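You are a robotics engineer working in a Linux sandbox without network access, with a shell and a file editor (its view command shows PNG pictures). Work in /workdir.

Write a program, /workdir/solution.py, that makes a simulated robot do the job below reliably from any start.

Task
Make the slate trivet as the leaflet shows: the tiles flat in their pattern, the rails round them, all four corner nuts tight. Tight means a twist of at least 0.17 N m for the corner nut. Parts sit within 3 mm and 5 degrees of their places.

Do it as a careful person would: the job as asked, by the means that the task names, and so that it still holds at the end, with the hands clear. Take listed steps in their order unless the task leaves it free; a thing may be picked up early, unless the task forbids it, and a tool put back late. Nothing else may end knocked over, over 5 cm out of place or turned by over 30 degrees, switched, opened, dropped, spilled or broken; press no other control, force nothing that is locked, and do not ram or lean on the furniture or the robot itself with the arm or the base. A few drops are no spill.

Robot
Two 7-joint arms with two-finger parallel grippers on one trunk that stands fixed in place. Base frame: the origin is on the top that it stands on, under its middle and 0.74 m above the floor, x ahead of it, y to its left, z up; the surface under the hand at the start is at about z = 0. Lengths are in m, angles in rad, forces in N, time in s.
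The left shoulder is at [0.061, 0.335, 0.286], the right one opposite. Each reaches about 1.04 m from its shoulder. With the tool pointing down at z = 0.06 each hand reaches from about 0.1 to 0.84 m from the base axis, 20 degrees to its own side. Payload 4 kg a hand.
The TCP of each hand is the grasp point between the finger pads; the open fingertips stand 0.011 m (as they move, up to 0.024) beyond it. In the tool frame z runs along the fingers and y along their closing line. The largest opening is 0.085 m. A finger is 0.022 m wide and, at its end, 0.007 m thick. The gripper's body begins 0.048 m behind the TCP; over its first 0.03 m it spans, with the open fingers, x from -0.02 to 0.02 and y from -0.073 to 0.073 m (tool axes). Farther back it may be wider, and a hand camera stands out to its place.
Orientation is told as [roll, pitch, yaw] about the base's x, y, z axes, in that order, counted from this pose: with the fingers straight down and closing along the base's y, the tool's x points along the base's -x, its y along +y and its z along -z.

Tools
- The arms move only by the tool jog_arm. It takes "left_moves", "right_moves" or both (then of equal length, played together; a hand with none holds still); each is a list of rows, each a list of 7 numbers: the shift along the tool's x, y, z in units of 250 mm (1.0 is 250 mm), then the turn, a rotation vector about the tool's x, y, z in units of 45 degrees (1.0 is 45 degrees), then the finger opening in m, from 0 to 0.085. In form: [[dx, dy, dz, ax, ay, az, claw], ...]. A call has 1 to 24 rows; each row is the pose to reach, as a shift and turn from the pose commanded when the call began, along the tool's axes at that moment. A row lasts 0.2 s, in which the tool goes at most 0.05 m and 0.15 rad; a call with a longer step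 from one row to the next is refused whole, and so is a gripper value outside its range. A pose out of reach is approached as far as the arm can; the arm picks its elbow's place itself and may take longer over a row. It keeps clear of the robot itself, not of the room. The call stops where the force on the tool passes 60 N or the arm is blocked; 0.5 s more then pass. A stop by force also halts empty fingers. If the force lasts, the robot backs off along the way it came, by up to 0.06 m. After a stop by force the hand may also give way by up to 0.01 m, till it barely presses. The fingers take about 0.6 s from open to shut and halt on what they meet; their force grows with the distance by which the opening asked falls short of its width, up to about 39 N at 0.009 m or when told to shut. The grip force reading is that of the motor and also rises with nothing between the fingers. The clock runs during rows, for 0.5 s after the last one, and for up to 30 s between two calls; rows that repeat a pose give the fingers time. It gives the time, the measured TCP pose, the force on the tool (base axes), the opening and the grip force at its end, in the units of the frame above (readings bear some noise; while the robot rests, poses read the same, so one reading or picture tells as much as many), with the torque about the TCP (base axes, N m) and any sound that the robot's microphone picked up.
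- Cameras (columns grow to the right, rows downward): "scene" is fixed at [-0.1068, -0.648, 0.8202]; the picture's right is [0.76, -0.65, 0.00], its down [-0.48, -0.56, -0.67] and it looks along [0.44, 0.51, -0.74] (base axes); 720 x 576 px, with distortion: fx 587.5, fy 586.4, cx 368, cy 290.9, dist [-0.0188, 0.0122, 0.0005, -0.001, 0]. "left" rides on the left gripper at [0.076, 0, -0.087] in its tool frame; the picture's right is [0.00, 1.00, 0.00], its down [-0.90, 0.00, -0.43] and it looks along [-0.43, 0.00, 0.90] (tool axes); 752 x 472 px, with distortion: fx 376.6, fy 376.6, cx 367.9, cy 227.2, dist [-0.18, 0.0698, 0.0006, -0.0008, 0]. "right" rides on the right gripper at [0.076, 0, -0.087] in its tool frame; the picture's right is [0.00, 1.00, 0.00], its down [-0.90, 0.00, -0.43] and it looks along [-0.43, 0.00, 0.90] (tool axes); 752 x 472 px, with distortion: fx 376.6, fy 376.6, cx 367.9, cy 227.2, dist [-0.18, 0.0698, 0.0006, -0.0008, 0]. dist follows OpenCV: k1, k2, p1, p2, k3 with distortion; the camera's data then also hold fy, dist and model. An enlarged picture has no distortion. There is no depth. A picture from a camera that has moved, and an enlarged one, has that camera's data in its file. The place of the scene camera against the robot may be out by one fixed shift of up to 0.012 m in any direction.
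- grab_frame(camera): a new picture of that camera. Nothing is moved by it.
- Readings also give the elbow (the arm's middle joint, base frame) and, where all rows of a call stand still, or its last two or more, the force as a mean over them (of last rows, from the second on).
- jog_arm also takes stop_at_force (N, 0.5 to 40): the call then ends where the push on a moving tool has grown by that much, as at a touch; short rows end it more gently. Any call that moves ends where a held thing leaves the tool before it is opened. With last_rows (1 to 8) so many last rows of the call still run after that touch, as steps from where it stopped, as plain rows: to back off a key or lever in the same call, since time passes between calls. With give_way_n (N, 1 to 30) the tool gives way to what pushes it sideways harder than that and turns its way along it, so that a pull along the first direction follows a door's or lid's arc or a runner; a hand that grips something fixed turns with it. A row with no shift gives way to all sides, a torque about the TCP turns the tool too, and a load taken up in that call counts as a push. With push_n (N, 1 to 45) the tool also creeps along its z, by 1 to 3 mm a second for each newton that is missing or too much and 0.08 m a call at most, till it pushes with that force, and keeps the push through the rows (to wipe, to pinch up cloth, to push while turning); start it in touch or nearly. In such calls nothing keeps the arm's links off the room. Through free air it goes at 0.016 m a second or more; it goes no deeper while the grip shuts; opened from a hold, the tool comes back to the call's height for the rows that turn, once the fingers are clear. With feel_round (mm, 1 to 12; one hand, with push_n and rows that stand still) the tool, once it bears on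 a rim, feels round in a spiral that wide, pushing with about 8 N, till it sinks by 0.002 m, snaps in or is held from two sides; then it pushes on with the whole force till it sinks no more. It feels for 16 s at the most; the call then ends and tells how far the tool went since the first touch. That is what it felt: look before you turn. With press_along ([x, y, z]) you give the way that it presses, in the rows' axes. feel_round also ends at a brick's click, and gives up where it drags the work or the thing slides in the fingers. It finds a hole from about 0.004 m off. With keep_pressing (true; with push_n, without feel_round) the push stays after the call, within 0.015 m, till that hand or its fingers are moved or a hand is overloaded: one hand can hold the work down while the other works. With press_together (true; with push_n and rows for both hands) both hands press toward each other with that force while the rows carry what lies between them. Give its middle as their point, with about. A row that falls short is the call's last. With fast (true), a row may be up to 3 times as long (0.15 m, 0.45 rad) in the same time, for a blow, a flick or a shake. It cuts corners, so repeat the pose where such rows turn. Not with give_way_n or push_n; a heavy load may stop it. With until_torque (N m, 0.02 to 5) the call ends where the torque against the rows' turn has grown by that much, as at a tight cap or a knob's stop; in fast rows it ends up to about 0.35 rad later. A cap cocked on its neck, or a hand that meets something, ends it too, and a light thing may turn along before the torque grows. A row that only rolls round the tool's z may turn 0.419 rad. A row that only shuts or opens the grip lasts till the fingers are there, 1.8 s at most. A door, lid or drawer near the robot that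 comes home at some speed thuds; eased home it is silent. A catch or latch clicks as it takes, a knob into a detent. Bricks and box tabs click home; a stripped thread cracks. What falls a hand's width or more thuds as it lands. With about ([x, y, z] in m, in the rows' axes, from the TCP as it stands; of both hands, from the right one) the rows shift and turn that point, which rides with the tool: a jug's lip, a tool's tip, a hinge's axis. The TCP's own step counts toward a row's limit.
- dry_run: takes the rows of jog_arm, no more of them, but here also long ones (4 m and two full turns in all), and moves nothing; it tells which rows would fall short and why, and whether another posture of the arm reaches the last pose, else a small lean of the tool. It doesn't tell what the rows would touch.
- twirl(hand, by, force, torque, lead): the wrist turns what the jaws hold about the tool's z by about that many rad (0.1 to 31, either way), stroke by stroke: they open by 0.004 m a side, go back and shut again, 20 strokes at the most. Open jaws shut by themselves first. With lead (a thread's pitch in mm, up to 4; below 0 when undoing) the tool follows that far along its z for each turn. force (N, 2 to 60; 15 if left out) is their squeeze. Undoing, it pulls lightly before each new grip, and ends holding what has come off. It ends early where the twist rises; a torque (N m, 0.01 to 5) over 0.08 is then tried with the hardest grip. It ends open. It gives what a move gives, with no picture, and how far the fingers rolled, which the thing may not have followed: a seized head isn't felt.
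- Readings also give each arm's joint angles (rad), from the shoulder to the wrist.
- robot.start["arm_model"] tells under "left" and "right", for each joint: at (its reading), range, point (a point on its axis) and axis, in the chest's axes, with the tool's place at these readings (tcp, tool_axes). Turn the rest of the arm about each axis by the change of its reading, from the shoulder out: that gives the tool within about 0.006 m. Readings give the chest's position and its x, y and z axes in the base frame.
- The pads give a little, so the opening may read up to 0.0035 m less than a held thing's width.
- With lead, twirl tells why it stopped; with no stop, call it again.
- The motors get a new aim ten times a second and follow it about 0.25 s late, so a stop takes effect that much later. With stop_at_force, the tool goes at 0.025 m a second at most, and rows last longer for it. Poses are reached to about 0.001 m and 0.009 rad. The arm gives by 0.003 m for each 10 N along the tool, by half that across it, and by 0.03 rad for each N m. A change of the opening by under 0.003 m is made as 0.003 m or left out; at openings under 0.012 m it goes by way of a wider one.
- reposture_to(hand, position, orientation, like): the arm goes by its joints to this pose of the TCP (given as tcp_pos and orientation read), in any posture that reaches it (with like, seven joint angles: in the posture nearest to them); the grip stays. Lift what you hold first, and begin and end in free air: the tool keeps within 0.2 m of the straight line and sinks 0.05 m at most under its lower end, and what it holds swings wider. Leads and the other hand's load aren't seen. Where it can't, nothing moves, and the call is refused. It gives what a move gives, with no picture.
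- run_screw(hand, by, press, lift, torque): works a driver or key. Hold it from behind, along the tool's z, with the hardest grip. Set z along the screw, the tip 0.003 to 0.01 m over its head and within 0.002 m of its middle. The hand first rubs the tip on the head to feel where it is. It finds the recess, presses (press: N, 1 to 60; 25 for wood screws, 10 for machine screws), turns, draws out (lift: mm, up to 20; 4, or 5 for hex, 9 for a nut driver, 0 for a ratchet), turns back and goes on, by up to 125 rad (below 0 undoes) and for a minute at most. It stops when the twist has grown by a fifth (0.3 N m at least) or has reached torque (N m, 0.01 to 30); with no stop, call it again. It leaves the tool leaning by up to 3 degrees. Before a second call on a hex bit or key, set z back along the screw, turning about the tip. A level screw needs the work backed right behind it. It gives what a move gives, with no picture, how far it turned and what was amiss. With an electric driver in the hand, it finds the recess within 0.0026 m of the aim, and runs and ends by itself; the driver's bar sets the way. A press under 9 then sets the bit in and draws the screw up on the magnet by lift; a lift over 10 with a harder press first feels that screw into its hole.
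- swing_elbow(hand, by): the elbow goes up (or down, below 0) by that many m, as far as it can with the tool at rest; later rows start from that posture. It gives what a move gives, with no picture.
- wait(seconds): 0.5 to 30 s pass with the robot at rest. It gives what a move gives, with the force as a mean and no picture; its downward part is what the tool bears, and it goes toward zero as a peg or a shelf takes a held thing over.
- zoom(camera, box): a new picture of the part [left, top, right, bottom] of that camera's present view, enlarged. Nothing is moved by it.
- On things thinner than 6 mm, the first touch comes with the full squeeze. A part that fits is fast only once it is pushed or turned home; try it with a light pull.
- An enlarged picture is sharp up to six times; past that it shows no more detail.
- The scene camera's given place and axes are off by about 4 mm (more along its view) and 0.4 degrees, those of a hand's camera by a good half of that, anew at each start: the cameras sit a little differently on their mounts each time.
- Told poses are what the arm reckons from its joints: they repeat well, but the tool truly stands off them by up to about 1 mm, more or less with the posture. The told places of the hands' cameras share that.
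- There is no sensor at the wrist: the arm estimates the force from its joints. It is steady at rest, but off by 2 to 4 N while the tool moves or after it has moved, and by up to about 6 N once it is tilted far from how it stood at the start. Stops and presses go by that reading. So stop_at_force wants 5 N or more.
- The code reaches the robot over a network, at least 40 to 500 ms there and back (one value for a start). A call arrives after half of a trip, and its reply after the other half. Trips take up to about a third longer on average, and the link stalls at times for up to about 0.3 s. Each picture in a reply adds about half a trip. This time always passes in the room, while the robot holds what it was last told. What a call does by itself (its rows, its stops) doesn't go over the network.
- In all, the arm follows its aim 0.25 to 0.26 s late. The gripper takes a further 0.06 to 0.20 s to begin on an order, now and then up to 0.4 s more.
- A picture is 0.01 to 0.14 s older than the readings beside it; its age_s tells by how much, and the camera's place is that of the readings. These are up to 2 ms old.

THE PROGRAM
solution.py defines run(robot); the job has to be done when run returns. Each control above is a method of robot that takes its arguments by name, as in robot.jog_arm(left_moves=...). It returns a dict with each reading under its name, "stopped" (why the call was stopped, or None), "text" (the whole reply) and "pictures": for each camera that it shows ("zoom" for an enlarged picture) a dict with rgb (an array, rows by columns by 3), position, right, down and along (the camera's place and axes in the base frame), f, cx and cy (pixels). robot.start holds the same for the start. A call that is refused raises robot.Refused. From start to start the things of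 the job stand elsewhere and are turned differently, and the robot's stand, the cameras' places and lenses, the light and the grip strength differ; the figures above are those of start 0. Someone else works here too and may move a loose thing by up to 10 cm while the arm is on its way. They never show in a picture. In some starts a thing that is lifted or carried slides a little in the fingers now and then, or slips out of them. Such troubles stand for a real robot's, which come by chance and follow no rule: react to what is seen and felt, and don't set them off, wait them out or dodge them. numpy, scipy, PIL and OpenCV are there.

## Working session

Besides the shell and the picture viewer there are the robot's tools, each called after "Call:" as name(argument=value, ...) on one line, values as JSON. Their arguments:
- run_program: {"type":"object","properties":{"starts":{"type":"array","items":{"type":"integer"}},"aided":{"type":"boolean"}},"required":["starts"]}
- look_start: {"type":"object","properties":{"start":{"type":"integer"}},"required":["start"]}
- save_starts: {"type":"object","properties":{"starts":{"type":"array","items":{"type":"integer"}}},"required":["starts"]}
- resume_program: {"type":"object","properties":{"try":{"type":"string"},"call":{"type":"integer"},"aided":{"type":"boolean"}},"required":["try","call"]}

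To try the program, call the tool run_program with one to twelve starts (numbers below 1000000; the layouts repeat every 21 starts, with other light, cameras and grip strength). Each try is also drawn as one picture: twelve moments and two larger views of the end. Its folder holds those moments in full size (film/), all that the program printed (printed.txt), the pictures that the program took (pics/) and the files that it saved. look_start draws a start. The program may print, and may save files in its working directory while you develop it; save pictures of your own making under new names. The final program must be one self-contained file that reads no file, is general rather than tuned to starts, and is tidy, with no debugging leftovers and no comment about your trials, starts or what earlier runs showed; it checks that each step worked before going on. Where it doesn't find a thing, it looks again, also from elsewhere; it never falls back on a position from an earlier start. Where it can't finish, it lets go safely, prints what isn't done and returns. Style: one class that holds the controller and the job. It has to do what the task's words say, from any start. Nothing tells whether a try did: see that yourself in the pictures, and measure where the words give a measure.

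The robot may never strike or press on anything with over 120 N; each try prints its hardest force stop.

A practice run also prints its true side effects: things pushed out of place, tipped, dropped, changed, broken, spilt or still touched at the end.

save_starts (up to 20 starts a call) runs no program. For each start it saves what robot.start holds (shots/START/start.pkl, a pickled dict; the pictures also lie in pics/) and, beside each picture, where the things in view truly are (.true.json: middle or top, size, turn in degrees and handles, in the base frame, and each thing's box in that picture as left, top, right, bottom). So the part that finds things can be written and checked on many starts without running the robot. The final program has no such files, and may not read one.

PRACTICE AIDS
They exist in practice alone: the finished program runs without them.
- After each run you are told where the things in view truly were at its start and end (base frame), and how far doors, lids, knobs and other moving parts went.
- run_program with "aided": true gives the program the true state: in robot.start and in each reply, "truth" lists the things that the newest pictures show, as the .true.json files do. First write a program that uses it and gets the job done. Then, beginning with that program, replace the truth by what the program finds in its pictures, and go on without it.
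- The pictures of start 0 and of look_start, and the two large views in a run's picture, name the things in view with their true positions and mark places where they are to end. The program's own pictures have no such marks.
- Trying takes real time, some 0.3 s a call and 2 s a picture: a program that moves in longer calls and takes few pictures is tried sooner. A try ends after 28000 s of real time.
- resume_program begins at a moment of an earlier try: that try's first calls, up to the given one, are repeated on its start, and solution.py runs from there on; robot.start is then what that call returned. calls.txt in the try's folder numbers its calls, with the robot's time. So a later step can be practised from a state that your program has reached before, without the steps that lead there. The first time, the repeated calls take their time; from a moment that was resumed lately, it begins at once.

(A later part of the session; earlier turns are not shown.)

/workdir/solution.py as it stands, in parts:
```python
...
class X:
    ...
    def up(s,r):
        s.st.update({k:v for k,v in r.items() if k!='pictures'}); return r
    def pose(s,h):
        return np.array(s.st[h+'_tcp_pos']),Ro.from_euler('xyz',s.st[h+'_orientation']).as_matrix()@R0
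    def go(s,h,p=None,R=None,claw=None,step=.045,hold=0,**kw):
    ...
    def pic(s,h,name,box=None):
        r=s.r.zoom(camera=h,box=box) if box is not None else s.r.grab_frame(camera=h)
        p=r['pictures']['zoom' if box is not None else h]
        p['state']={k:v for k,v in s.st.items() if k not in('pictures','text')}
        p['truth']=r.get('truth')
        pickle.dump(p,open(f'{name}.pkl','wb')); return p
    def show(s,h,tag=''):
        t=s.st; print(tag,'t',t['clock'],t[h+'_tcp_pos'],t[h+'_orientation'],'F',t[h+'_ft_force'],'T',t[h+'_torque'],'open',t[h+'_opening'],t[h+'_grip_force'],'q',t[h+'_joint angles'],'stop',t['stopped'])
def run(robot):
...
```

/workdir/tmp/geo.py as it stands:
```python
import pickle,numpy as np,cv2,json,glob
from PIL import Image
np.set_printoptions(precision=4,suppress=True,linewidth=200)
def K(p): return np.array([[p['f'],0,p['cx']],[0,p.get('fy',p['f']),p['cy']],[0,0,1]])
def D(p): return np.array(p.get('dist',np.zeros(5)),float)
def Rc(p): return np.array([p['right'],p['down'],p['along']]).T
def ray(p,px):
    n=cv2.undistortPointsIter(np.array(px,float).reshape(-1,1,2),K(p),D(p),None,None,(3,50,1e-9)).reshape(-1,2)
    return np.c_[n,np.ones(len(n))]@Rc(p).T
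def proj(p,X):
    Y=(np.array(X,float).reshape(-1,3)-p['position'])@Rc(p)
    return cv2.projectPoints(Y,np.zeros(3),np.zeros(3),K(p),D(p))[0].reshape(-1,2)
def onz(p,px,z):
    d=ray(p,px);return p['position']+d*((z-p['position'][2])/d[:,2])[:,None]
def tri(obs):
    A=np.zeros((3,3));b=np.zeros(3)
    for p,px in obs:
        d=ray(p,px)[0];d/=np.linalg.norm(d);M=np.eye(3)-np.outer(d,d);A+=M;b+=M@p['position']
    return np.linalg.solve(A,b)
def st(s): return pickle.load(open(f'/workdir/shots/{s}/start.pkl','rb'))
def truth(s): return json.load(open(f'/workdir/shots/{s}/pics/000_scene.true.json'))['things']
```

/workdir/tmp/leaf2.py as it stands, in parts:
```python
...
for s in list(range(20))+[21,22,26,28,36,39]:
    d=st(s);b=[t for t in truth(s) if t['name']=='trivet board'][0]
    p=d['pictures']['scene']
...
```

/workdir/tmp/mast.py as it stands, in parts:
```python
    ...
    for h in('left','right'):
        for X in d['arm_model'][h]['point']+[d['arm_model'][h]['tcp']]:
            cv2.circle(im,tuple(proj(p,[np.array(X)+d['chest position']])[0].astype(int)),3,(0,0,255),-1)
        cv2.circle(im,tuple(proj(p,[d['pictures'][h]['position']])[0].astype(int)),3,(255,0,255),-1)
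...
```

View /workdir/tmp/a.png

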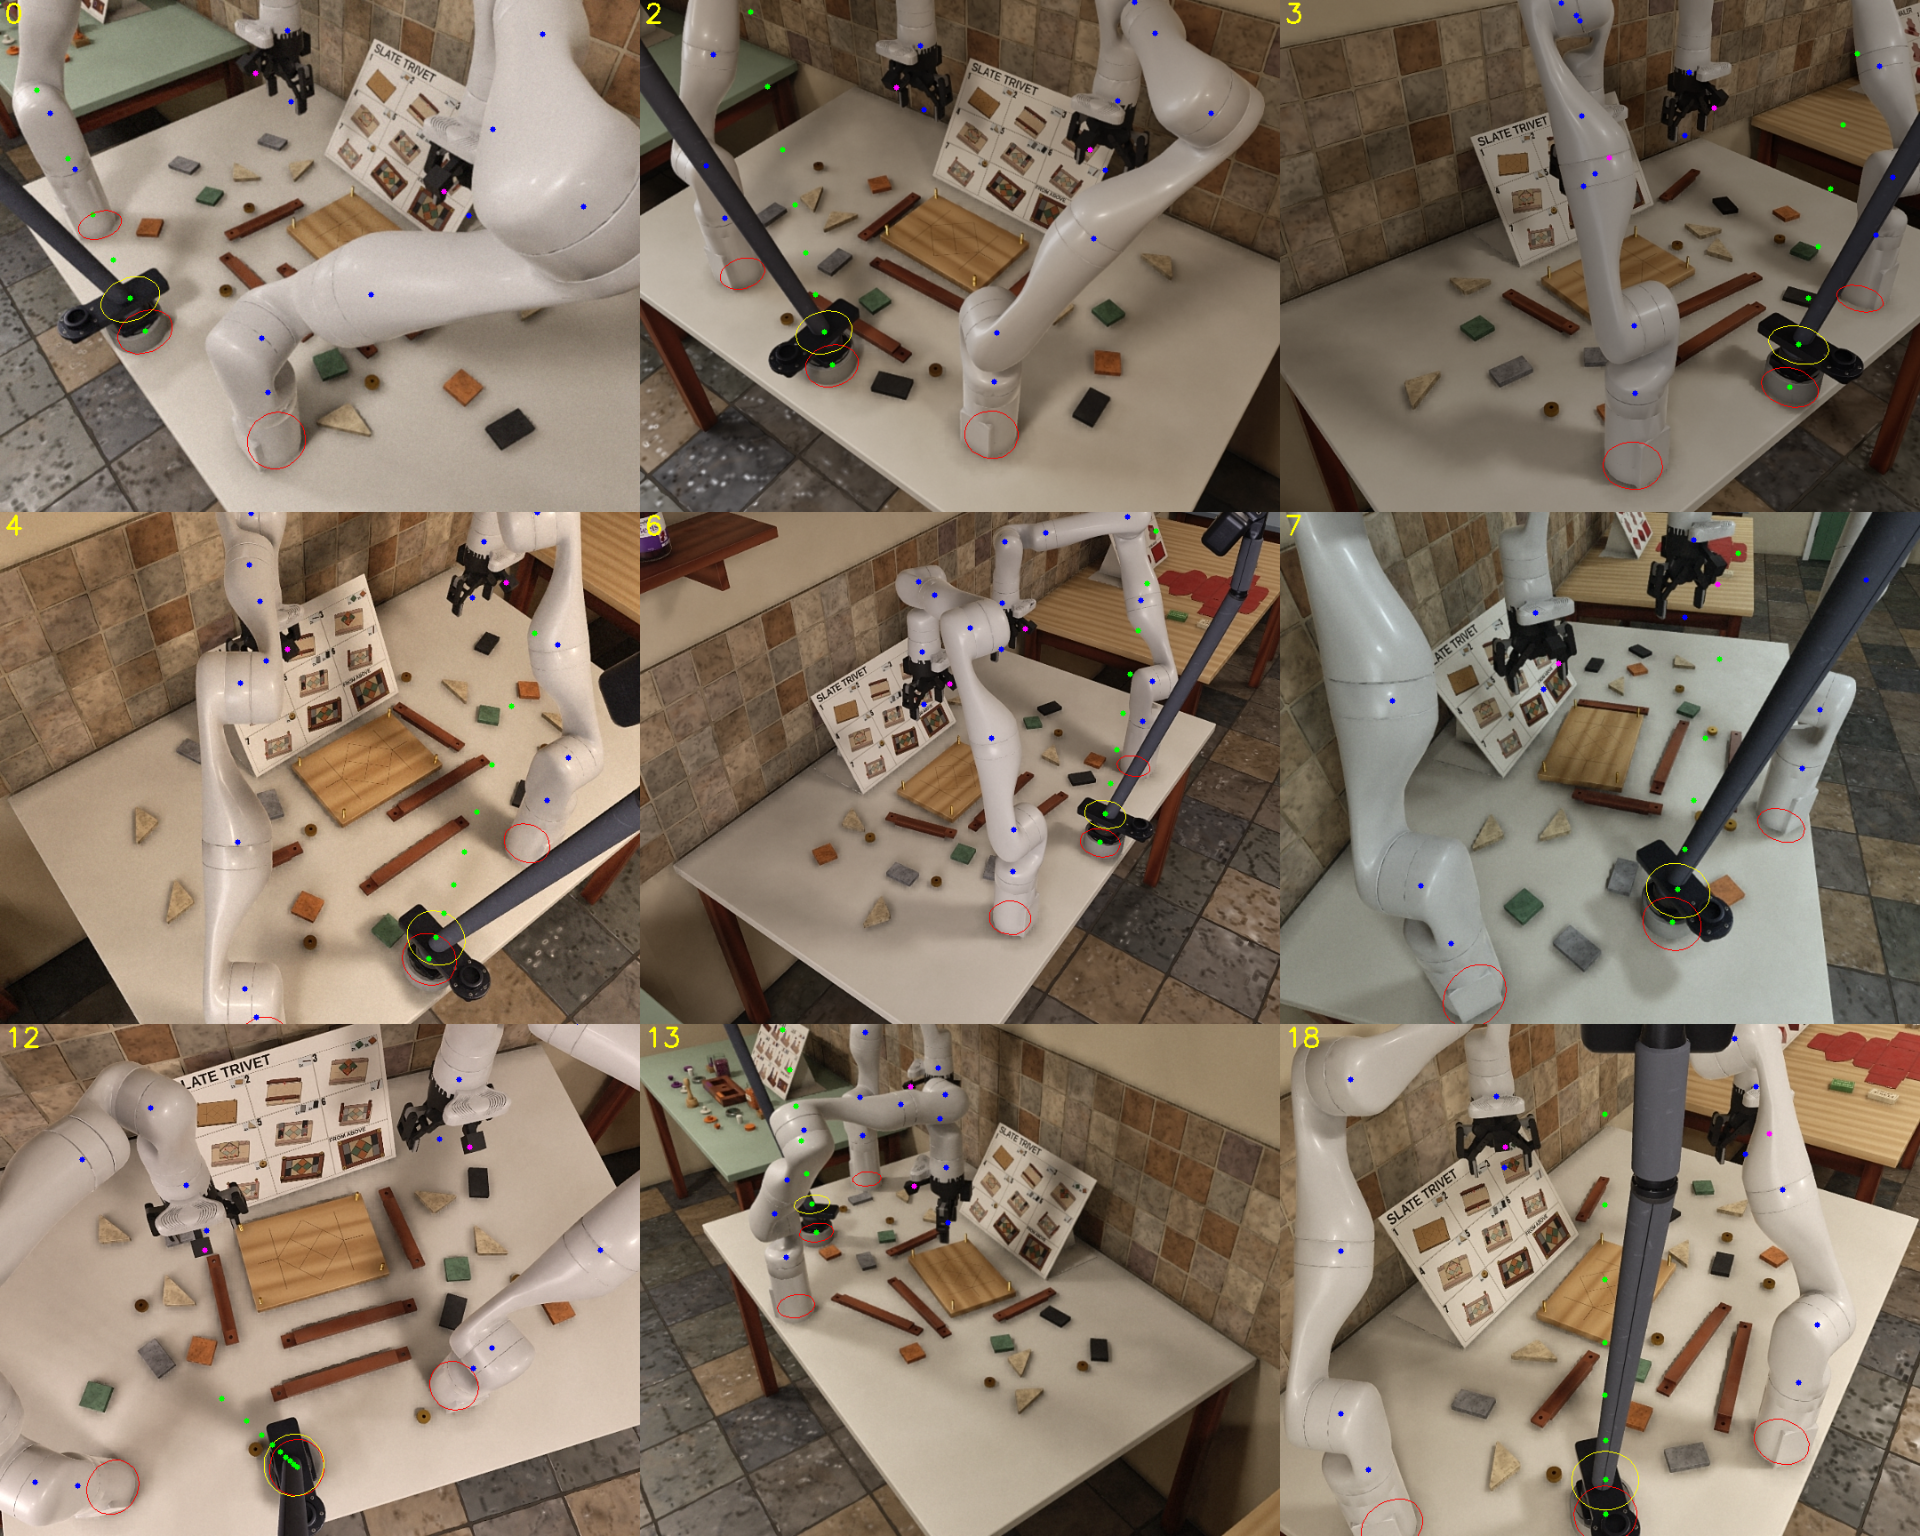

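```bash
cd /workdir; cat > lib1.py <<'E'
import time, pickle, os
import numpy as np
from scipy.spatial.transform import Rotation as Ro
np.set_printoptions(precision=4,suppress=True,linewidth=200)
R0=np.diag([-1.,1,-1])
def Rz(a): return Ro.from_euler('z',a).as_matrix()
def rv(w): return Ro.from_rotvec(w).as_matrix()
def down(yaw,pitch=0): return Rz(yaw)@Ro.from_euler('y',pitch).as_matrix()@R0
class X:
    def __init__(s,robot):
        s.r=robot; s.st=dict(robot.start); s.claw={h:s.st[h+'_opening'] if s.st[h+'_opening']<.084 else .085 for h in('left','right')}
        s.model=robot.start.get('arm_model') or pickle.load(open('/workdir/shots/1/start.pkl','rb'))['arm_model']
        s.cmd={h:s.pose(h) for h in s.claw}
        s.sh={h:np.array([*s.model[h]['point'][0][:2],.2857]) for h in s.claw}
    def up(s,r):
        s.st.update({k:v for k,v in r.items() if k!='pictures'}); return r
    def pose(s,h):
        return np.array(s.st[h+'_tcp_pos']),Ro.from_euler('xyz',s.st[h+'_orientation']).as_matrix()@R0
    def fk(s,h,q):
        m=s.model[h];R=np.eye(3);t=np.array(s.st['chest position'],float);P=[];A=[]
        for a,p,d in zip(np.array(m['axis']),np.array(m['point']),np.array(q)-m['at']):
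            P.append(R@p+t);A.append(R@a);Q=rv(a/np.linalg.norm(a)*d);t=t+R@(p-Q@p);R=R@Q
        return np.array(P),np.array(A),R@m['tcp']+t,R@np.array(m['tool_axes']).T
    def az(s,h,p): return np.arctan2(p[1]-s.sh[h][1],p[0]-s.sh[h][0])
    def ik(s,h,p,R):
        sg=np.sign(s.model[h]['axis'][0][2]);W=p-.31*R[:,2];az=s.az(h,W);psi=(np.arctan2(R[1,1],R[0,1])-np.pi/2-az)%(2*np.pi)
        q=np.array([sg*az,.6,0,1.5,0,1.,-sg*(np.pi-psi)]);free=[0,1,3,4,5,6]
        for i in range(30):
            P,A,t,Q=s.fk(h,q);e=np.r_[p-t,.3*Ro.from_matrix(R@Q.T).as_rotvec()]
            J=np.c_[np.cross(A,t-P),.3*A].T[:,free];q[free]+=np.clip(np.linalg.solve(J.T@J+1e-4*np.eye(6),J.T@e),-.4,.4)
        return q,np.abs(e).max()
    def repo(s,h,p,R):
        p=np.array(p,float);q,e=s.ik(h,p,R)
        r=s.up(s.r.reposture_to(hand=h,position=p.tolist(),orientation=Ro.from_matrix(R@R0.T).as_euler('xyz').tolist(),like=q.tolist()));s.cmd[h]=p,R
        print('repo',h,q,e,s.st[h+'_joint angles'],s.st['clock']);return r
    def state(s,h,p,R):
        z=R[:,2];ax=np.cross([0,0,-1.],z);n=np.linalg.norm(ax);w=ax/max(n,1e-12)*np.arctan2(n,-z[2]);Q=rv(-w)@R
        return np.r_[p,(np.arctan2(Q[1,1],Q[0,1])-np.pi/2-s.az(h,p))%(2*np.pi),w[:2]]
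    def unstate(s,h,x): return x[:3],rv([x[4],x[5],0])@down(x[3]+s.az(h,x))
    def rows(s,h,poses,**kw):
        for i in range(0,len(poses),24):
            p0,Ra=s.cmd[h];ch=poses[i:i+24]
            rows=[[*(Ra.T@(p-p0)/.25),*(Ro.from_matrix(Ra.T@R).as_rotvec()/(np.pi/4)),s.claw[h]] for p,R in ch]
            r=s.up(s.r.jog_arm(**{h+'_moves':[[float(x) for x in r] for r in rows]},**kw));s.cmd[h]=ch[-1]
            e=s.err(h)
            if r['stopped'] or np.abs(e[0]).max()>2.5 or np.abs(e[1]).max()>20:
                print('  RESYNC',r['stopped'],*e,[l for l in r['text'].split('\n') if not l.startswith(('left_','right_','chest','clock'))]);s.cmd[h]=s.pose(h);break
        return r
    def go(s,h,p=None,R=None,claw=None,step=.045,hold=0,**kw):
        p0,Ra=s.cmd[h];p=p0 if p is None else np.array(p,float);R=Ra if R is None else R
        if claw is not None: s.claw[h]=claw
        a,b=s.state(h,p0,Ra),s.state(h,p,R);n=1
        while True:
            ps=[s.unstate(h,a+(b-a)*k/n) for k in range(n+1)]
            if all(np.linalg.norm(u[0]-v[0])<=step+1e-9 and Ro.from_matrix(u[1].T@v[1]).magnitude()<.145 for u,v in zip(ps,ps[1:])):break
            n+=1
        return s.rows(h,ps[1:]+[ps[-1]]*hold,**kw)
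    def err(s,h):
        p,R=s.cmd[h];p0,Ra=s.pose(h); return np.round((p0-p)*1000,1),np.round(Ro.from_matrix(Ra@R.T).as_rotvec()*1000,1)
    def pic(s,h,name,box=None):
        r=s.r.zoom(camera=h,box=box) if box is not None else s.r.grab_frame(camera=h)
        p=r['pictures']['zoom' if box is not None else h]
        p['state']={k:v for k,v in s.st.items() if k not in('pictures','text')};p['hand']=h;p['cmd']=s.cmd.get(h)
        p['truth']=r.get('truth')
        pickle.dump(p,open(f'{name}.pkl','wb')); return p
    def show(s,h,tag=''):
        t=s.st; print(tag,'t',t['clock'],t[h+'_tcp_pos'],*s.err(h),'F',t[h+'_ft_force'],'T',t[h+'_torque'],'open',t[h+'_opening'],t[h+'_grip_force'],'q',t[h+'_joint angles'],t['stopped'] or '')
E
cat lib1.py > solution.py; cat >> solution.py <<'E'
def run(robot):
    x=X(robot); t0=time.time()
    b=[t for t in robot.start['truth'] if t['name']=='trivet board'][0];c=np.array(b['centre'][:2])
    park={'left':[.3,.5,.35],'right':[.3,-.5,.35]}
    for h in park: x.repo(h,park[h],down(np.pi/2 if h=='left' else -np.pi/2))
    k=0
    for h,sg in(('left',1),('right',-1)):
        az=x.az(h,c)
        for psi,z,off in ((1.6,.2,(0,0)),(.4,.14,(0,0)),(1.2,.1,(-.03,.05)),(2.4,.14,(-.06,0)),(3.1,.18,(-.1,0)),(3.9,.14,(-.06,-.03)),(4.7,.1,(-.03,-.05)),(5.8,.14,(0,0)),(5.8,.08,(.02,0)),(5.8,.22,(.02,0))):
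            if sg<0: psi=2*np.pi-psi
            x.go(h,[*(c+off),z],down(az+psi));x.show(h,k);x.pic(h,f'c{k}')
            if k%5==1: x.pic(h,f'z{k}',[176,40,576,290])
            k+=1
        x.go(h,park[h],down(sg*np.pi/2))
    x.go('left',[.3,.35,.2],down(np.pi/2),claw=.04);x.go('left',[.35,.35,.15],down(np.pi/2));x.pic('scene','s0')
    print(time.time()-t0)
E
```

```text
(no output)
```

Call:
run_program(starts=[1], aided=true)

```text
start 1: the program ran to its end; ended at 68 s after 53 calls; force stops 0; side effects: none; picture: runs/007_start1/film.png
truly, at the start (base frame, m): trivet board middle [0.445, -0.001, 0.025], turned -93.0 degrees; long rail middle [0.132, -0.043, 0.008], turned 107.0 degrees; short rail middle [0.458, 0.197, 0.008], turned 4.0 degrees; long rail middle [0.251, -0.008, 0.008], turned -103.0 degrees; short rail middle [0.44, -0.193, 0.008], turned 2.0 degrees; orange square tile middle [0.566, 0.316, 0.006], turned 34.0 degrees; orange square tile middle [0.574, -0.269, 0.006], turned 38.0 degrees; green square tile middle [0.208, -0.466, 0.006], turned 180.0 degrees; green square tile middle [0.68, 0.398, 0.006], turned -173.0 degrees; beige corner tile middle [0.391, 0.307, 0.006], turned -93.0 degrees; beige corner tile middle [0.408, -0.263, 0.006], turned -100.0 degrees; beige corner tile middle [0.528, -0.388, 0.006], turned 157.0 degrees; beige corner tile middle [0.271, 0.343, 0.006], turned -114.0 degrees; black end tile middle [0.171, -0.318, 0.006], turned -11.0 degrees; grey end tile middle [0.206, 0.229, 0.006], turned -155.0 degrees; grey end tile middle [0.459, 0.511, 0.006], turned -56.0 degrees
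truly, at the end (base frame, m): trivet board middle [0.445, -0.001, 0.025], turned -93.0 degrees; long rail middle [0.132, -0.043, 0.008], turned 107.0 degrees; short rail middle [0.458, 0.197, 0.008], turned 4.0 degrees; long rail middle [0.251, -0.008, 0.008], turned -103.0 degrees; short rail middle [0.44, -0.193, 0.008], turned 2.0 degrees; orange square tile middle [0.566, 0.316, 0.006], turned 34.0 degrees; orange square tile middle [0.574, -0.269, 0.006], turned 38.0 degrees; green square tile middle [0.208, -0.466, 0.006], turned 180.0 degrees; green square tile middle [0.68, 0.398, 0.006], turned -173.0 degrees; beige corner tile middle [0.391, 0.307, 0.006], turned -93.0 degrees; beige corner tile middle [0.408, -0.263, 0.006], turned -100.0 degrees; beige corner tile middle [0.528, -0.388, 0.006], turned 157.0 degrees; beige corner tile middle [0.271, 0.343, 0.006], turned -114.0 degrees; black end tile middle [0.171, -0.318, 0.006], turned -11.0 degrees; grey end tile middle [0.206, 0.229, 0.006], turned -155.0 degrees; grey end tile middle [0.459, 0.511, 0.006], turned -56.0 degrees
0507, 0.0995] [ 0.4  0.3 -0.5] [-0.4  5.6 -1.7] F [-2.0, 1.4, 0.0] T [-0.44, -0.16, 0.01] open 0.0851 0.0 q [1.016, 0.724, 0.335, 1.538, -0.279, 0.929, -1.438] 
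7 t 25.4 [0.4446, -0.0007, 0.14] [-0.4  0.3  0. ] [-3.7 -1.5 -0.7] F [-0.1, 1.2, -0.8] T [-0.32, 0.19, -0.01] open 0.0851 0.1 q [1.093, 0.686, 0.642, 1.56, -0.456, 1.047, -2.276] 
8 t 26.6 [0.4649, -0.0005, 0.0801] [-0.1  0.5  0.1] [-1.9 -0.7 -3.7] F [-0.3, 2.1, 0.2] T [-0.44, 0.09, -0.07] open 0.0851 0.0 q [1.026, 0.799, 0.59, 1.559, -0.517, 0.942, -2.213] 
9 t 28.1 [0.4648, -0.0007, 0.2199] [-0.2  0.3 -0.1] [-1.9 -0.7 -3.7] F [0.2, 1.9, 0.8] T [-0.35, 0.1, -0.17] open 0.0851 0.0 q [1.063, 0.627, 0.67, 1.375, -0.393, 1.271, -2.316] 
10 t 39.4 [0.4447, -0.0014, 0.2] [-0.3 -0.4  0. ] [ 0.   0.  -1.1] F [1.2, 0.1, 1.1] T [-0.22, 0.19, 0.3] open 0.0851 0.1 q [0.41, 0.609, -0.494, 1.443, 0.3, 1.162, 1.3] 
11 t 42.7 [0.4454, -0.0009, 0.1409] [0.4 0.1 0.9] [ 2.5 -1.3 -3.1] F [1.1, 0.0, 0.1] T [-0.1, 0.1, 0.16] open 0.0851 0.0 q [0.269, 0.763, -0.763, 1.522, 0.569, 1.087, 2.283] 
12 t 44.6 [0.4154, 0.0494, 0.0995] [ 0.4  0.4 -0.5] [-2.7 -0.8  0.9] F [1.0, 1.0, 0.8] T [-0.28, 0.15, 0.13] open 0.0851 0.1 q [0.515, 0.782, -0.522, 1.518, 0.445, 0.963, 1.478] 
13 t 47.1 [0.3849, -0.0014, 0.1405] [-0.1 -0.4  0.5] [ 2.7 -2.4 -0.1] F [0.9, 0.1, 0.3] T [-0.17, 0.12, 0.03] open 0.0851 0.1 q [0.62, 0.557, -0.251, 1.702, 0.168, 0.901, 0.51] 
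14 t 48.7 [0.3442, -0.0005, 0.1803] [-0.8  0.5  0.3] [ 2.  -2.2 -2.1] F [0.7, -0.7, 0.0] T [-0.14, 0.16, 0.11] open 0.0851 0.0 q [0.791, 0.433, -0.093, 1.744, 0.047, 0.963, -0.154] 
15 t 50.6 [0.385, -0.0309, 0.1396] [ 0.   0.1 -0.4] [ 1.3  4.9 -2.3] F [0.8, -0.3, 0.0] T [-0.07, 0.18, 0.2] open 0.0851 0.1 q [0.84, 0.506, 0.145, 1.777, -0.096, 0.869, -0.703] 
16 t 52.5 [0.4153, -0.0515, 0.1005] [ 0.3 -0.5  0.5] [-4.8  2.5 -5.3] F [0.4, -0.9, 0.5] T [-0.15, 0.12, 0.17] open 0.0851 0.0 q [0.895, 0.602, 0.344, 1.791, -0.267, 0.799, -1.276] 
17 t 54.8 [0.4452, -0.0007, 0.1402] [0.2 0.3 0.2] [-3.3 -3.   0.7] F [0.6, -0.6, 1.0] T [0.09, 0.12, 0.01] open 0.0851 0.1 q [1.1, 0.689, 0.654, 1.559, -0.457, 1.051, -2.276] 
18 t 56.0 [0.4653, -0.0013, 0.0799] [ 0.3 -0.3 -0.1] [-2.6 -1.1  3.7] F [-0.7, -1.4, -0.6] T [-0.1, -0.07, 0.32] open 0.0851 0.1 q [1.031, 0.801, 0.6, 1.559, -0.52, 0.946, -2.211] 
19 t 58.2 [0.4657, -0.0012, 0.219] [ 0.7 -0.2 -1. ] [-2.6 -1.1  3.7] F [1.3, 0.9, 0.0] T [-0.24, 0.4, 0.18] open 0.0851 0.1 q [1.068, 0.63, 0.681, 1.377, -0.396, 1.271, -2.314] 
53.60925054550171
```

```bash
cd /workdir; cat $(ls -d runs/*/ | tail -1)printed.txt | cut -c1-220 | head -12
```

```text
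repo left [-0.6212 -0.0397  0.      1.7597 -0.      1.4214  2.192 ] 5.551115123125783e-17 [-0.613, -0.04, 0.01, 1.761, -0.002, 1.421, 2.194] 2.3
repo right [-0.6206 -0.0398  0.      1.76    0.      1.4215  2.1916] 8.918302520459741e-17 [-0.705, -0.038, -0.079, 1.759, -0.003, 1.419, 2.194] 6.0
0 t 9.9 [0.4452, 0.0004, 0.2006] [0.2 1.4 0.6] [-1.6  1.3  0.1] F [-0.7, 1.1, 0.7] T [-0.24, 0.1, -0.01] open 0.0851 0.1 q [0.415, 0.609, -0.483, 1.44, 0.291, 1.164, 1.311] 
1 t 13.2 [0.4445, -0.0005, 0.14] [-0.5  0.5  0. ] [0.9 2.9 3.1] F [0.9, 2.1, 0.7] T [-0.44, 0.35, 0.05] open 0.0851 0.0 q [0.278, 0.764, -0.754, 1.517, 0.56, 1.091, 2.292] 
2 t 15.2 [0.4152, 0.0491, 0.0999] [ 0.2  0.1 -0.1] [-0.1  4.5  1.1] F [0.5, 2.1, -0.7] T [-0.38, 0.08, -0.04] open 0.0851 0.0 q [0.314, 0.665, -0.536, 1.765, 0.436, 0.836, 1.595] 
3 t 17.7 [0.3848, -0.0014, 0.1402] [-0.2 -0.4  0.2] [-0.2  2.   1.1] F [-0.3, 2.7, 0.4] T [-0.5, 0.18, -0.06] open 0.0851 0.1 q [0.63, 0.564, -0.243, 1.689, 0.162, 0.909, 0.513] 
4 t 19.4 [0.3447, -0.0008, 0.1809] [-0.3  0.2  0.9] [-4.3  1.3  1.1] F [1.1, 0.9, 0.4] T [-0.2, 0.4, -0.14] open 0.0851 0.1 q [0.794, 0.436, -0.086, 1.735, 0.04, 0.97, -0.143] 
5 t 21.2 [0.3851, -0.0314, 0.1407] [ 0.1 -0.4  0.7] [ 2.   0.1 -2.7] F [-2.1, 1.9, -0.1] T [-0.33, -0.11, -0.01] open 0.0851 0.0 q [0.913, 0.586, 0.119, 1.62, -0.079, 0.941, -0.813] 
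6 t 23.1 [0.4154, -0.0507, 0.0995] [ 0.4  0.3 -0.5] [-0.4  5.6 -1.7] F [-2.0, 1.4, 0.0] T [-0.44, -0.16, 0.01] open 0.0851 0.0 q [1.016, 0.724, 0.335, 1.538, -0.279, 0.929, -1.438] 
7 t 25.4 [0.4446, -0.0007, 0.14] [-0.4  0.3  0. ] [-3.7 -1.5 -0.7] F [-0.1, 1.2, -0.8] T [-0.32, 0.19, -0.01] open 0.0851 0.1 q [1.093, 0.686, 0.642, 1.56, -0.456, 1.047, -2.276] 
8 t 26.6 [0.4649, -0.0005, 0.0801] [-0.1  0.5  0.1] [-1.9 -0.7 -3.7] F [-0.3, 2.1, 0.2] T [-0.44, 0.09, -0.07] open 0.0851 0.0 q [1.026, 0.799, 0.59, 1.559, -0.517, 0.942, -2.213] 
9 t 28.1 [0.4648, -0.0007, 0.2199] [-0.2  0.3 -0.1] [-1.9 -0.7 -3.7] F [0.2, 1.9, 0.8] T [-0.35, 0.1, -0.17] open 0.0851 0.0 q [1.063, 0.627, 0.67, 1.375, -0.393, 1.271, -2.316] 
```

```bash
cd /workdir; cat > tmp/ba.py <<'E'
import sys;sys.path.insert(0,'tmp')
from geo import *
from scipy.spatial.transform import Rotation as Ro
from scipy.optimize import least_squares
from scipy.ndimage import map_coordinates,gaussian_filter1d
R0=np.diag([-1.,1,-1])
run=sys.argv[1]
def lines(a=.07,e=.112):
    h=a/2
    return np.array([[(a,0),(0,a)],[(0,a),(-a,0)],[(-a,0),(0,-a)],[(0,-a),(a,0)],[(h,h),(-h,-h)],[(h,-h),(-h,h)],[(a,-a),(a,a)],[(-a,-a),(-a,a)],[(a,0),(e,0)],[(-a,0),(-e,0)]])
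L=lines();P=[];T=[];G=[]
for g,(a,b) in enumerate(L):
    l=np.linalg.norm(b-a)
    for t in np.arange(.005,l-.004,.004):
        q=a+(b-a)*t/l
        if all(g==k or np.linalg.norm(q-(c+(d-c)*np.clip((q-c)@(d-c)/((d-c)@(d-c)),0,1)))>.004 for k,(c,d) in enumerate(L)):P.append([*q,0]);T.append([*(b-a)/l,0]);G.append(g)
for g,(a,b) in enumerate(np.array([[(.138,-.096),(.138,.096)],[(.138,.096),(-.138,.096)],[(-.138,.096),(-.138,-.096)],[(-.138,-.096),(.138,-.096)]])):
    l=np.linalg.norm(b-a)
    for t in np.arange(.03,l-.03,.006):P.append([*(a+(b-a)*t/l),0]);T.append([*(b-a)/l,0]);G.append(10+g)
P,T,G=map(np.array,(P,T,G))
def meas(p,R,t,w):
    # R,t: board in camera
    X=P@R.T+t;f=lambda X:cv2.projectPoints(X,np.zeros(3),np.zeros(3),K(p),D(p))[0].reshape(-1,2)
    x=f(X);d=f(X+T@R.T*.001)-x;d/=np.linalg.norm(d,axis=1)[:,None];n=np.c_[-d[:,1],d[:,0]]
    s=np.arange(-w-3,w+3.01,.25);al=np.arange(-3,3.1,1)
    q=x[:,None,None]+n[:,None,None]*s[None,:,None,None]+d[:,None,None]*al[None,None,:,None]
    im=np.log(p['rgb']+8.);lum=im.mean(2);ch=im[...,0]-im[...,2]
    pl=map_coordinates(lum,[q[...,1],q[...,0]],order=1).mean(2);pc=map_coordinates(ch,[q[...,1],q[...,0]],order=1).mean(2)
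    r=np.where((G<10)[:,None],gaussian_filter1d(pl,4,order=2)*16*3,np.abs(gaussian_filter1d(pc,4,order=1))*4)
    r[:,:12]=0;r[:,-12:]=0;k=r.argmax(1);i=np.arange(len(k));k=np.clip(k,1,len(s)-2)
    a,b,c=r[i,k-1],r[i,k],r[i,k+1];o=s[k]+.25*.5*(a-c)/np.minimum(a-2*b+c,-1e-9)
    xn=X[:,:2]/X[:,2:];ymax=(.16 )
    ok=(x[:,0]>8)&(x[:,0]<743)&(x[:,1]>8)&(x[:,1]<463)&(b>.04)&((xn[:,1]<.12)|(np.abs(xn[:,0])<.25))
    return ok,x+n*o[:,None],n
obs=[]
import os
for n in [f'c{k}' for k in range(20)]+['z1','z6','z11','z16']:
    p=pickle.load(open(f'{run}/{n}.pkl','rb'));b=[t for t in p['truth'] if t['name']=='trivet board'][0]
    Rb=Ro.from_euler('z',b['yaw'],degrees=True).as_matrix();tb=np.array([*b['centre'][:2],.015])
    R=Rc(p).T@Rb;t=Rc(p).T@(tb-p['position']);R=Ro.from_matrix(R).as_matrix()
    for w in np.array((12,8,4,2,2))*p['f']/376:
        ok,m,nn=meas(p,R,t,w);use=ok&(G<10)
        f=lambda x,use=use:((cv2.projectPoints(P[use]@(R@Ro.from_rotvec(x[:3]).as_matrix()).T+t+x[3:],np.zeros(3),np.zeros(3),K(p),D(p))[0].reshape(-1,2)-m[use])*nn[use]).sum(1)
        r=least_squares(f,np.zeros(6),loss='cauchy',f_scale=w/8,x_scale=.001);res=f(r.x,ok);R=R@Ro.from_rotvec(r.x[:3]).as_matrix();t=t+r.x[3:]
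    Rw=Rc(p)@R;tw=Rc(p)@t+p['position']
    print(n,use.sum(),'rms',np.median(np.abs(r.fun)).round(3),'board',tw*1000,Ro.from_matrix(Rw).as_euler('xyz')*1000,'outer',[np.median(res[G[ok]==g]).round(1) for g in range(10,14) if (G[ok]==g).sum()>3])
    keep=use.copy();keep[use]=np.abs(r.fun)<.5
    obs.append((n,p,P[keep],m[keep],nn[keep],R,t))
pickle.dump(obs,open('tmp/obs.pkl','wb'))
for h in('left','right'):
  for src in('cam','tcp'):
    O=[o for o in obs if o[1]['hand']==h and o[0][0]=='c']
    def cam(p,x):
        if src=='cam': R,t=Rc(p),p['position']
        else:
            d=p['state'];Rt=Ro.from_euler('xyz',d[h+'_orientation']).as_matrix()@R0
            R=Rt@np.array([[0,1,0],[-.9026,0,-.4305],[-.4305,0,.9026]]).T;t=d[h+'_tcp_pos']+Rt@[.076,0,-.087]
        return R@Ro.from_rotvec(x[:3]).as_matrix(),t+R@x[3:6]
    def f(x,sep=False):
        out=[]
        for n,p,Q,m,nn,R,t in O:
            Rr,tt=cam(p,x);Rb=Ro.from_euler('xyz',[x[10],x[11],x[9]]).as_matrix();Xw=Q@Rb.T+x[6:9]
            X=(Xw-tt)@Rr
            out.append(((cv2.projectPoints(X,np.zeros(3),np.zeros(3),K(p),D(p))[0].reshape(-1,2)-m)*nn).sum(1)*X[:,2]/p['f']*1000)
        return out if sep else np.r_[np.concatenate(out),x[3:6]*200]
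    r=least_squares(f,np.r_[np.zeros(6),b['centre'][:2],.015,np.radians(b['yaw']),0,0],x_scale=.001)
    print(h,src,r.x*1000,'rms mm',[float(np.sqrt((o**2).mean()).round(2)) for o in f(r.x,True)])
    for n,p,Q,m,nn,R,t in O:
        Rr,tt=cam(p,r.x);print('   ',n,((Rr@t+tt-r.x[6:9])*1000).round(2),((Ro.from_matrix(Rr@R).as_euler('xyz')-[0,0,r.x[9]])*1000).round(1))
E
python3 tmp/ba.py runs/007_start1
```

```text
c0 202 rms 0.038 board [444.7411   1.0351  24.2097] [   -2.5931     2.514  -1619.499 ] outer [np.float64(1.0), np.float64(-0.0), np.float64(1.2), np.float64(0.7)]
c1 202 rms 0.036 board [445.4153   0.3781  24.0888] [   -0.5405     4.2401 -1619.6418] outer [np.float64(1.8), np.float64(1.4), np.float64(1.6), np.float64(0.5)]
c2 180 rms 0.027 board [445.1808   1.0153  24.0424] [   -1.3162     3.2003 -1619.7509] outer [np.float64(1.6), np.float64(1.7), np.float64(-0.3)]
c3 169 rms 0.024 board [444.5828   1.0583  24.0764] [   -1.7379     2.5697 -1619.2131] outer [np.float64(1.0), np.float64(1.7), np.float64(0.8)]
c4 144 rms 0.031 board [444.3537   0.7358  23.9339] [   -1.5434     0.8473 -1618.9977] outer [np.float64(1.1), np.float64(1.6), np.float64(0.8)]
c5 168 rms 0.028 board [444.3558   0.13    24.2199] [   -0.6104     0.1322 -1618.3562] outer [np.float64(1.6), np.float64(1.9), np.float64(1.5)]
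c6 148 rms 0.03 board [444.7877  -0.289   24.4772] [    1.5734     1.2318 -1619.3619] outer [np.float64(1.9), np.float64(0.7), np.float64(1.9)]
c7 202 rms 0.044 board [445.2816   0.1251  24.2954] [    0.5978     2.8463 -1619.3352] outer [np.float64(1.5), np.float64(0.4), np.float64(1.2)]
c8 160 rms 0.038 board [445.336   -0.3808  24.1927] [    0.5535     2.171  -1619.1944] outer [np.float64(1.6), np.float64(1.3), np.float64(1.9)]
c9 202 rms 0.048 board [445.3675  -0.1847  24.2915] [    0.4202     2.0911 -1619.1826] outer [np.float64(1.1), np.float64(-0.7), np.float64(0.9)]
c10 202 rms 0.04 board [445.2431   2.1959  20.9565] [    0.1028     7.518  -1625.3259] outer [np.float64(1.4), np.float64(-0.1), np.float64(0.9), np.float64(0.7)]
c11 202 rms 0.028 board [442.6864   1.6363  21.225 ] [   -4.4918     5.2743 -1625.6845] outer [np.float64(1.9), np.float64(1.2), np.float64(1.8), np.float64(0.6)]
c12 135 rms 0.034 board [444.3053   1.8308  20.6715] [   -0.6821     6.6681 -1625.6799] outer [np.float64(1.9), np.float64(1.3), np.float64(-0.7)]
c13 173 rms 0.023 board [446.2403   0.404   21.3471] [    4.1531     4.9132 -1624.7779] outer [np.float64(1.8), np.float64(1.1), np.float64(0.7)]
c14 140 rms 0.03 board [446.0775  -1.553   21.4083] [    5.5841     1.3928 -1624.4919] outer [np.float64(1.5), np.float64(1.1), np.float64(0.7)]
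c15 170 rms 0.025 board [444.6823  -2.4199  20.8672] [    1.5859    -1.6648 -1624.445 ] outer [np.float64(1.6), np.float64(1.9), np.float64(1.5)]
c16 139 rms 0.032 board [442.7204  -1.8057  20.8695] [   -2.0743    -2.1946 -1624.4872] outer [np.float64(1.1), np.float64(0.6), np.float64(1.9)]
c17 201 rms 0.029 board [441.7079   0.2265  20.808 ] [   -4.9075     1.6184 -1624.8415] outer [np.float64(0.5), np.float64(1.7), np.float64(1.3)]
c18 166 rms 0.032 board [441.9595   0.11    20.9468] [   -5.1993     1.1685 -1624.6492] outer [np.float64(1.4), np.float64(1.9), np.float64(1.9)]
c19 201 rms 0.033 board [441.007    0.3807  20.8996] [   -5.1035     2.0427 -1624.3859] outer [np.float64(-0.8), np.float64(1.3), np.float64(1.1)]
z1 197 rms 0.028 board [445.6833   0.47    24.1847] [    1.1025     3.3    -1619.561 ] outer [np.float64(1.2)]
z6 128 rms 0.017 board [444.7569  -0.4626  24.6265] [    0.2225    -0.8276 -1619.2789] outer [np.float64(3.3)]
z11 197 rms 0.02 board [442.7637   1.839   21.3192] [   -2.7388     6.3565 -1625.4553] outer [np.float64(3.3), np.float64(1.4)]
z16 107 rms 0.012 board [442.5426  -1.8207  21.0255] [   -4.5321    -0.4731 -1624.7023] outer [np.float64(2.3), np.float64(3.3)]
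left cam [   -0.1098    -1.9714     2.527      0.01      -0.5314    -0.1611   444.8308     0.2859    24.1392 -1622.5758    -0.1445     2.0345] rms mm [0.12, 0.08, 0.12, 0.12, 0.1, 0.1, 0.14, 0.14, 0.16, 0.09]
    c0 [-0.1   0.09 -0.  ] [-2.   2.2 -0. ]
    c1 [-0.03 -0.1  -0.12] [-0.6  3.5 -0.2]
    c2 [-0.11  0.08 -0.13] [-0.9  2.7 -0.3]
    c3 [ 0.19  0.1  -0.1 ] [-1.1  2.8  0.2]
    c4 [ 0.18  0.07 -0.24] [-1.2  1.4  0.4]
    c5 [0.13 0.05 0.02] [-0.8  0.8  1.1]
    c6 [ 0.21 -0.05  0.26] [1.  1.6 0.1]
    c7 [-0.08  0.19  0.08] [0.  2.5 0.1]
    c8 [ 0.01 -0.23 -0.01] [-0.   1.8  0.3]
    c9 [-0.05 -0.08  0.09] [-0.2  1.7  0.3]
left tcp [   -1.1357    -1.3927     2.0247    -0.1157     0.0214    -1.4317   445.0731    -0.5281    25.7428 -1622.2745     0.4066     0.8668] rms mm [0.1, 0.21, 0.14, 0.08, 0.15, 0.14, 0.2, 0.15, 0.17, 0.24]
    c0 [-0.09  0.04 -0.2 ] [-1.8  3.1  0.2]
    c1 [ 0.08  0.21 -0.29] [ 2.1  2.5 -1.1]
    c2 [ 0.33 -0.03 -0.24] [-0.9  1.5 -0.3]
    c3 [ 0.16  0.1  -0.32] [-1.5  3.   0.2]
    c4 [-0.1  -0.01 -0.27] [-2.3 -0.4  0.7]
    c5 [ 0.23  0.05 -0.02] [-2.4 -0.9  0.4]
    c6 [ 0.19  0.15 -0.3 ] [-1.2 -0.3 -0. ]
    c7 [ 0.06 -0.11  0.13] [ 2.  -0.6  0.4]
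    c8 [-0.04 -0.08  0.27] [ 1.1 -0.1 -0.1]
    c9 [-0.36 -0.11 -0.18] [-0.3  0.1  0.5]
right cam [   -1.7091    -5.0084    -3.6476    -0.9942    -0.2372     1.2951   443.8985    -0.0328    19.86   -1623.7246     0.0434     1.423 ] rms mm [0.12, 0.18, 0.07, 0.12, 0.09, 0.12, 0.16, 0.07, 0.08, 0.14]
    c10 [-0.13  0.02 -0.07] [-3.3  2.2 -0.5]
    c11 [ 0.1  -0.19  0.21] [-0.8  0.2 -0.8]
    c12 [ 0.11 -0.09 -0.07] [-1.7  0.4 -0.8]
    c13 [ 0.11  0.08 -0.05] [-2.   3.6  0.1]
    c14 [-0.02 -0.15 -0.15] [0.  4.4 0.4]
    c15 [ 0.17 -0.12 -0.04] [-0.1  4.4  0.4]
    c16 [-0.2  -0.01  0.22] [1.1 3.3 0.4]
    c17 [ 0.08  0.1  -0.2 ] [1.4 1.3 0. ]
    c18 [-0.05  0.01 -0.19] [1.1 0.9 0.2]
    c19 [-0.12  0.19 -0.24] [1.2 1.7 0.5]
right tcp [   -4.2949    -1.9727    -4.0987    -1.62       1.3258    -2.7118   445.1433    -0.5417    23.8405 -1623.165      0.6312     3.1311] rms mm [0.2, 0.14, 0.11, 0.1, 0.1, 0.13, 0.21, 0.08, 0.05, 0.08]
    c10 [-0.21  0.23  0.08] [-0.   0.5 -1.1]
    c11 [ 0.06 -0.07  0.35] [ 1.8  3.6 -0.1]
    c12 [ 0.18 -0.06  0.02] [ 1.6  0.5 -0.3]
    c13 [ 0.09 -0.05  0.05] [ 0.5 -0.7 -0.7]
    c14 [-0.13  0.13 -0.02] [-0.1 -1.6  1. ]
    c15 [-0.19  0.13 -0.34] [-3.7  1.5  0.3]
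    c16 [ 0.09 -0.2  -0.16] [-2.  2.  0.]
    c17 [-0.09  0.04 -0.14] [ 0.8  2.8 -0. ]
    c18 [ 0.04 -0.02  0.03] [-0.   3.   1.1]
    c19 [ 0.09  0.09 -0.19] [-0.9  3.2  0.7]
```

```bash
cd /workdir; cat >> tmp/geo.py <<'E'
def ortho(p,c,yaw,z,w,h,s,grid=.01):
    u=np.array([np.cos(yaw),np.sin(yaw),0]);v=np.array([-u[1],u[0],0])
    gx,gy=np.meshgrid((np.arange(int(w/s))-w/s/2)*s,-(np.arange(int(h/s))-h/s/2)*s)
    X=np.array([*c,z])+gx[...,None]*u+gy[...,None]*v
    px=proj(p,X.reshape(-1,3)).reshape(*gx.shape,2).astype(np.float32)
    im=cv2.remap(p['rgb'],px,None,cv2.INTER_CUBIC)
    if grid:
        for a in np.arange(-int(w/2/grid),int(w/2/grid)+1):
            for b in np.arange(-int(h/2/grid),int(h/2/grid)+1):
                cv2.drawMarker(im,(int(round(w/s/2+a*grid/s)),int(round(h/s/2-b*grid/s))),(0,255,255) if a or b else (255,0,0),cv2.MARKER_CROSS,7,1)
    return im
def ld(run,n): return pickle.load(open(f'/workdir/runs/{run}/{n}.pkl','rb'))
E
python3 - <<'E'
import sys;sys.path.insert(0,'tmp')
from geo import *
r='004_start1';S=.000125
a=ortho(ld(r,'t'),(.391,.307),np.radians(-93),.012,.09,.09,S)
b=ortho(ld(r,'rz'),(.378,.1915),np.radians(4),.016,.09,.09,S)
c=ortho(ld(r,'oz'),(.566,.316),np.radians(34),.012,.09,.09,S)
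p=ld(r,'f0');n=onz(p,[(437,143)],.01)[0];print(n)
d=ortho(p,n[:2],0,.01,.045,.045,S/2,.005)
Image.fromarray(np.vstack([np.hstack([a,b]),np.hstack([c,d])])).save('tmp/a.png')
E
```

```text
[0.4673 0.2681 0.01  ]
```

View /workdir/tmp/a.png

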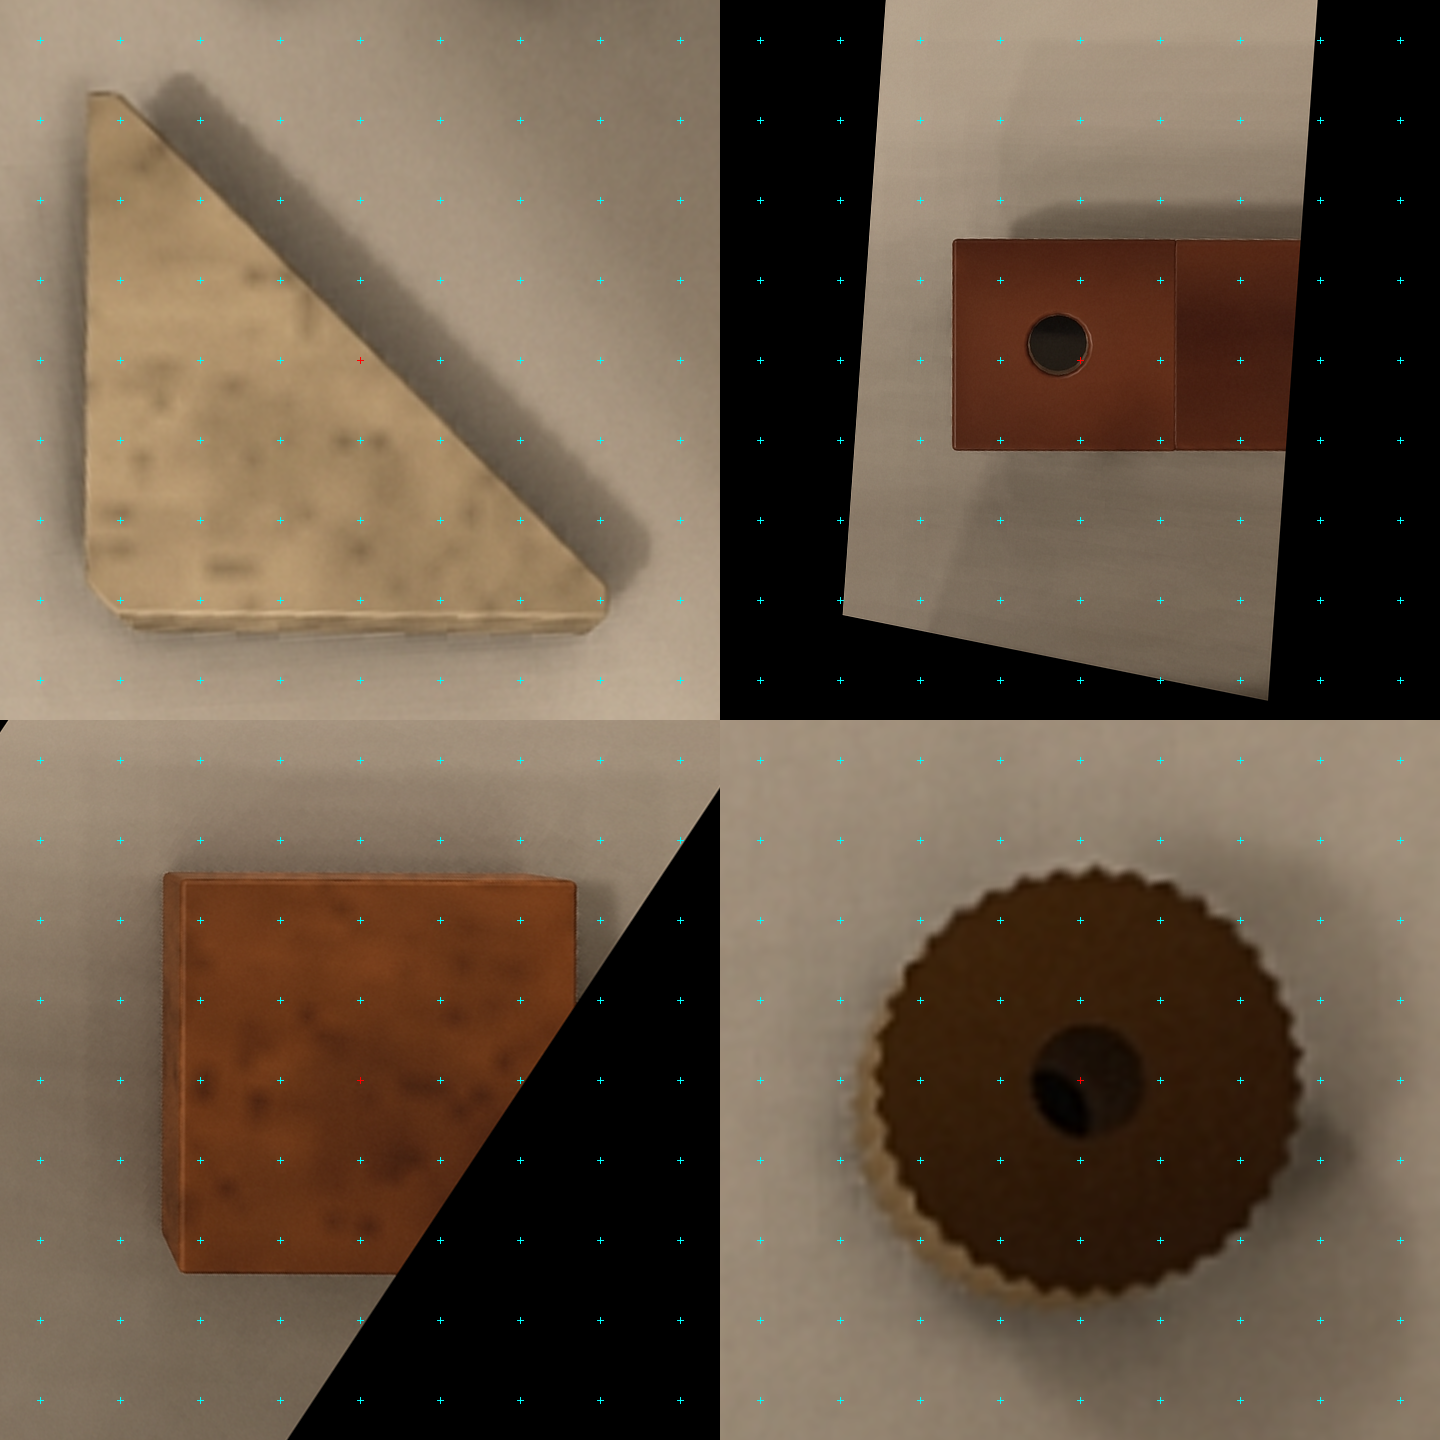

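```bash
cd /workdir; cat lib1.py > solution.py; cat >> solution.py <<'E'
def run(robot):
    x=X(robot); t0=time.time();h='left'
    x.repo('left',[.33,.13,.2],down(-np.pi/2))
    # right camera looks level along +y
    Rr=Rz(np.pi/2)@Ro.from_euler('y',-1.1).as_matrix()@R0
    x.repo('right',[.33,-.12,.22],Rr)
    x.go(h,R=down(-np.pi/2+.001),claw=.085);x.pic('right','s85');x.pic('right','s85z',[250,130,490,280])
    x.go(h,claw=.048,hold=2);x.pic('right','s48z',[250,130,490,280]);x.pic('left','l48')
    x.go(h,claw=.026,hold=2);x.pic('right','s26z',[250,130,490,280]);x.pic('left','l26')
    x.go(h,R=down(0));x.pic('right','t26');x.pic('right','t26z',[250,130,490,280])
    x.go('right',[.33,-.3,.3],down(np.pi/2))
    for name,xy,z0 in(('table',[.33,.13],0),('board',[.44,.05],.022)):
        for c in (.085,.064,.048,.026,.014):
            x.go(h,[*xy,z0+.032],down(1.2),claw=c,hold=1);x.show(h,name)
            x.go(h,[*xy,z0+.005],step=.002,stop_at_force=6);x.show(h,'  touch %s'%c)
            x.go(h,x.cmd[h][0]+[0,0,-.002]);x.show(h,'  more')
        x.go(h,[*xy,.09])
    print(time.time()-t0)
E
```

```text
(no output)
```

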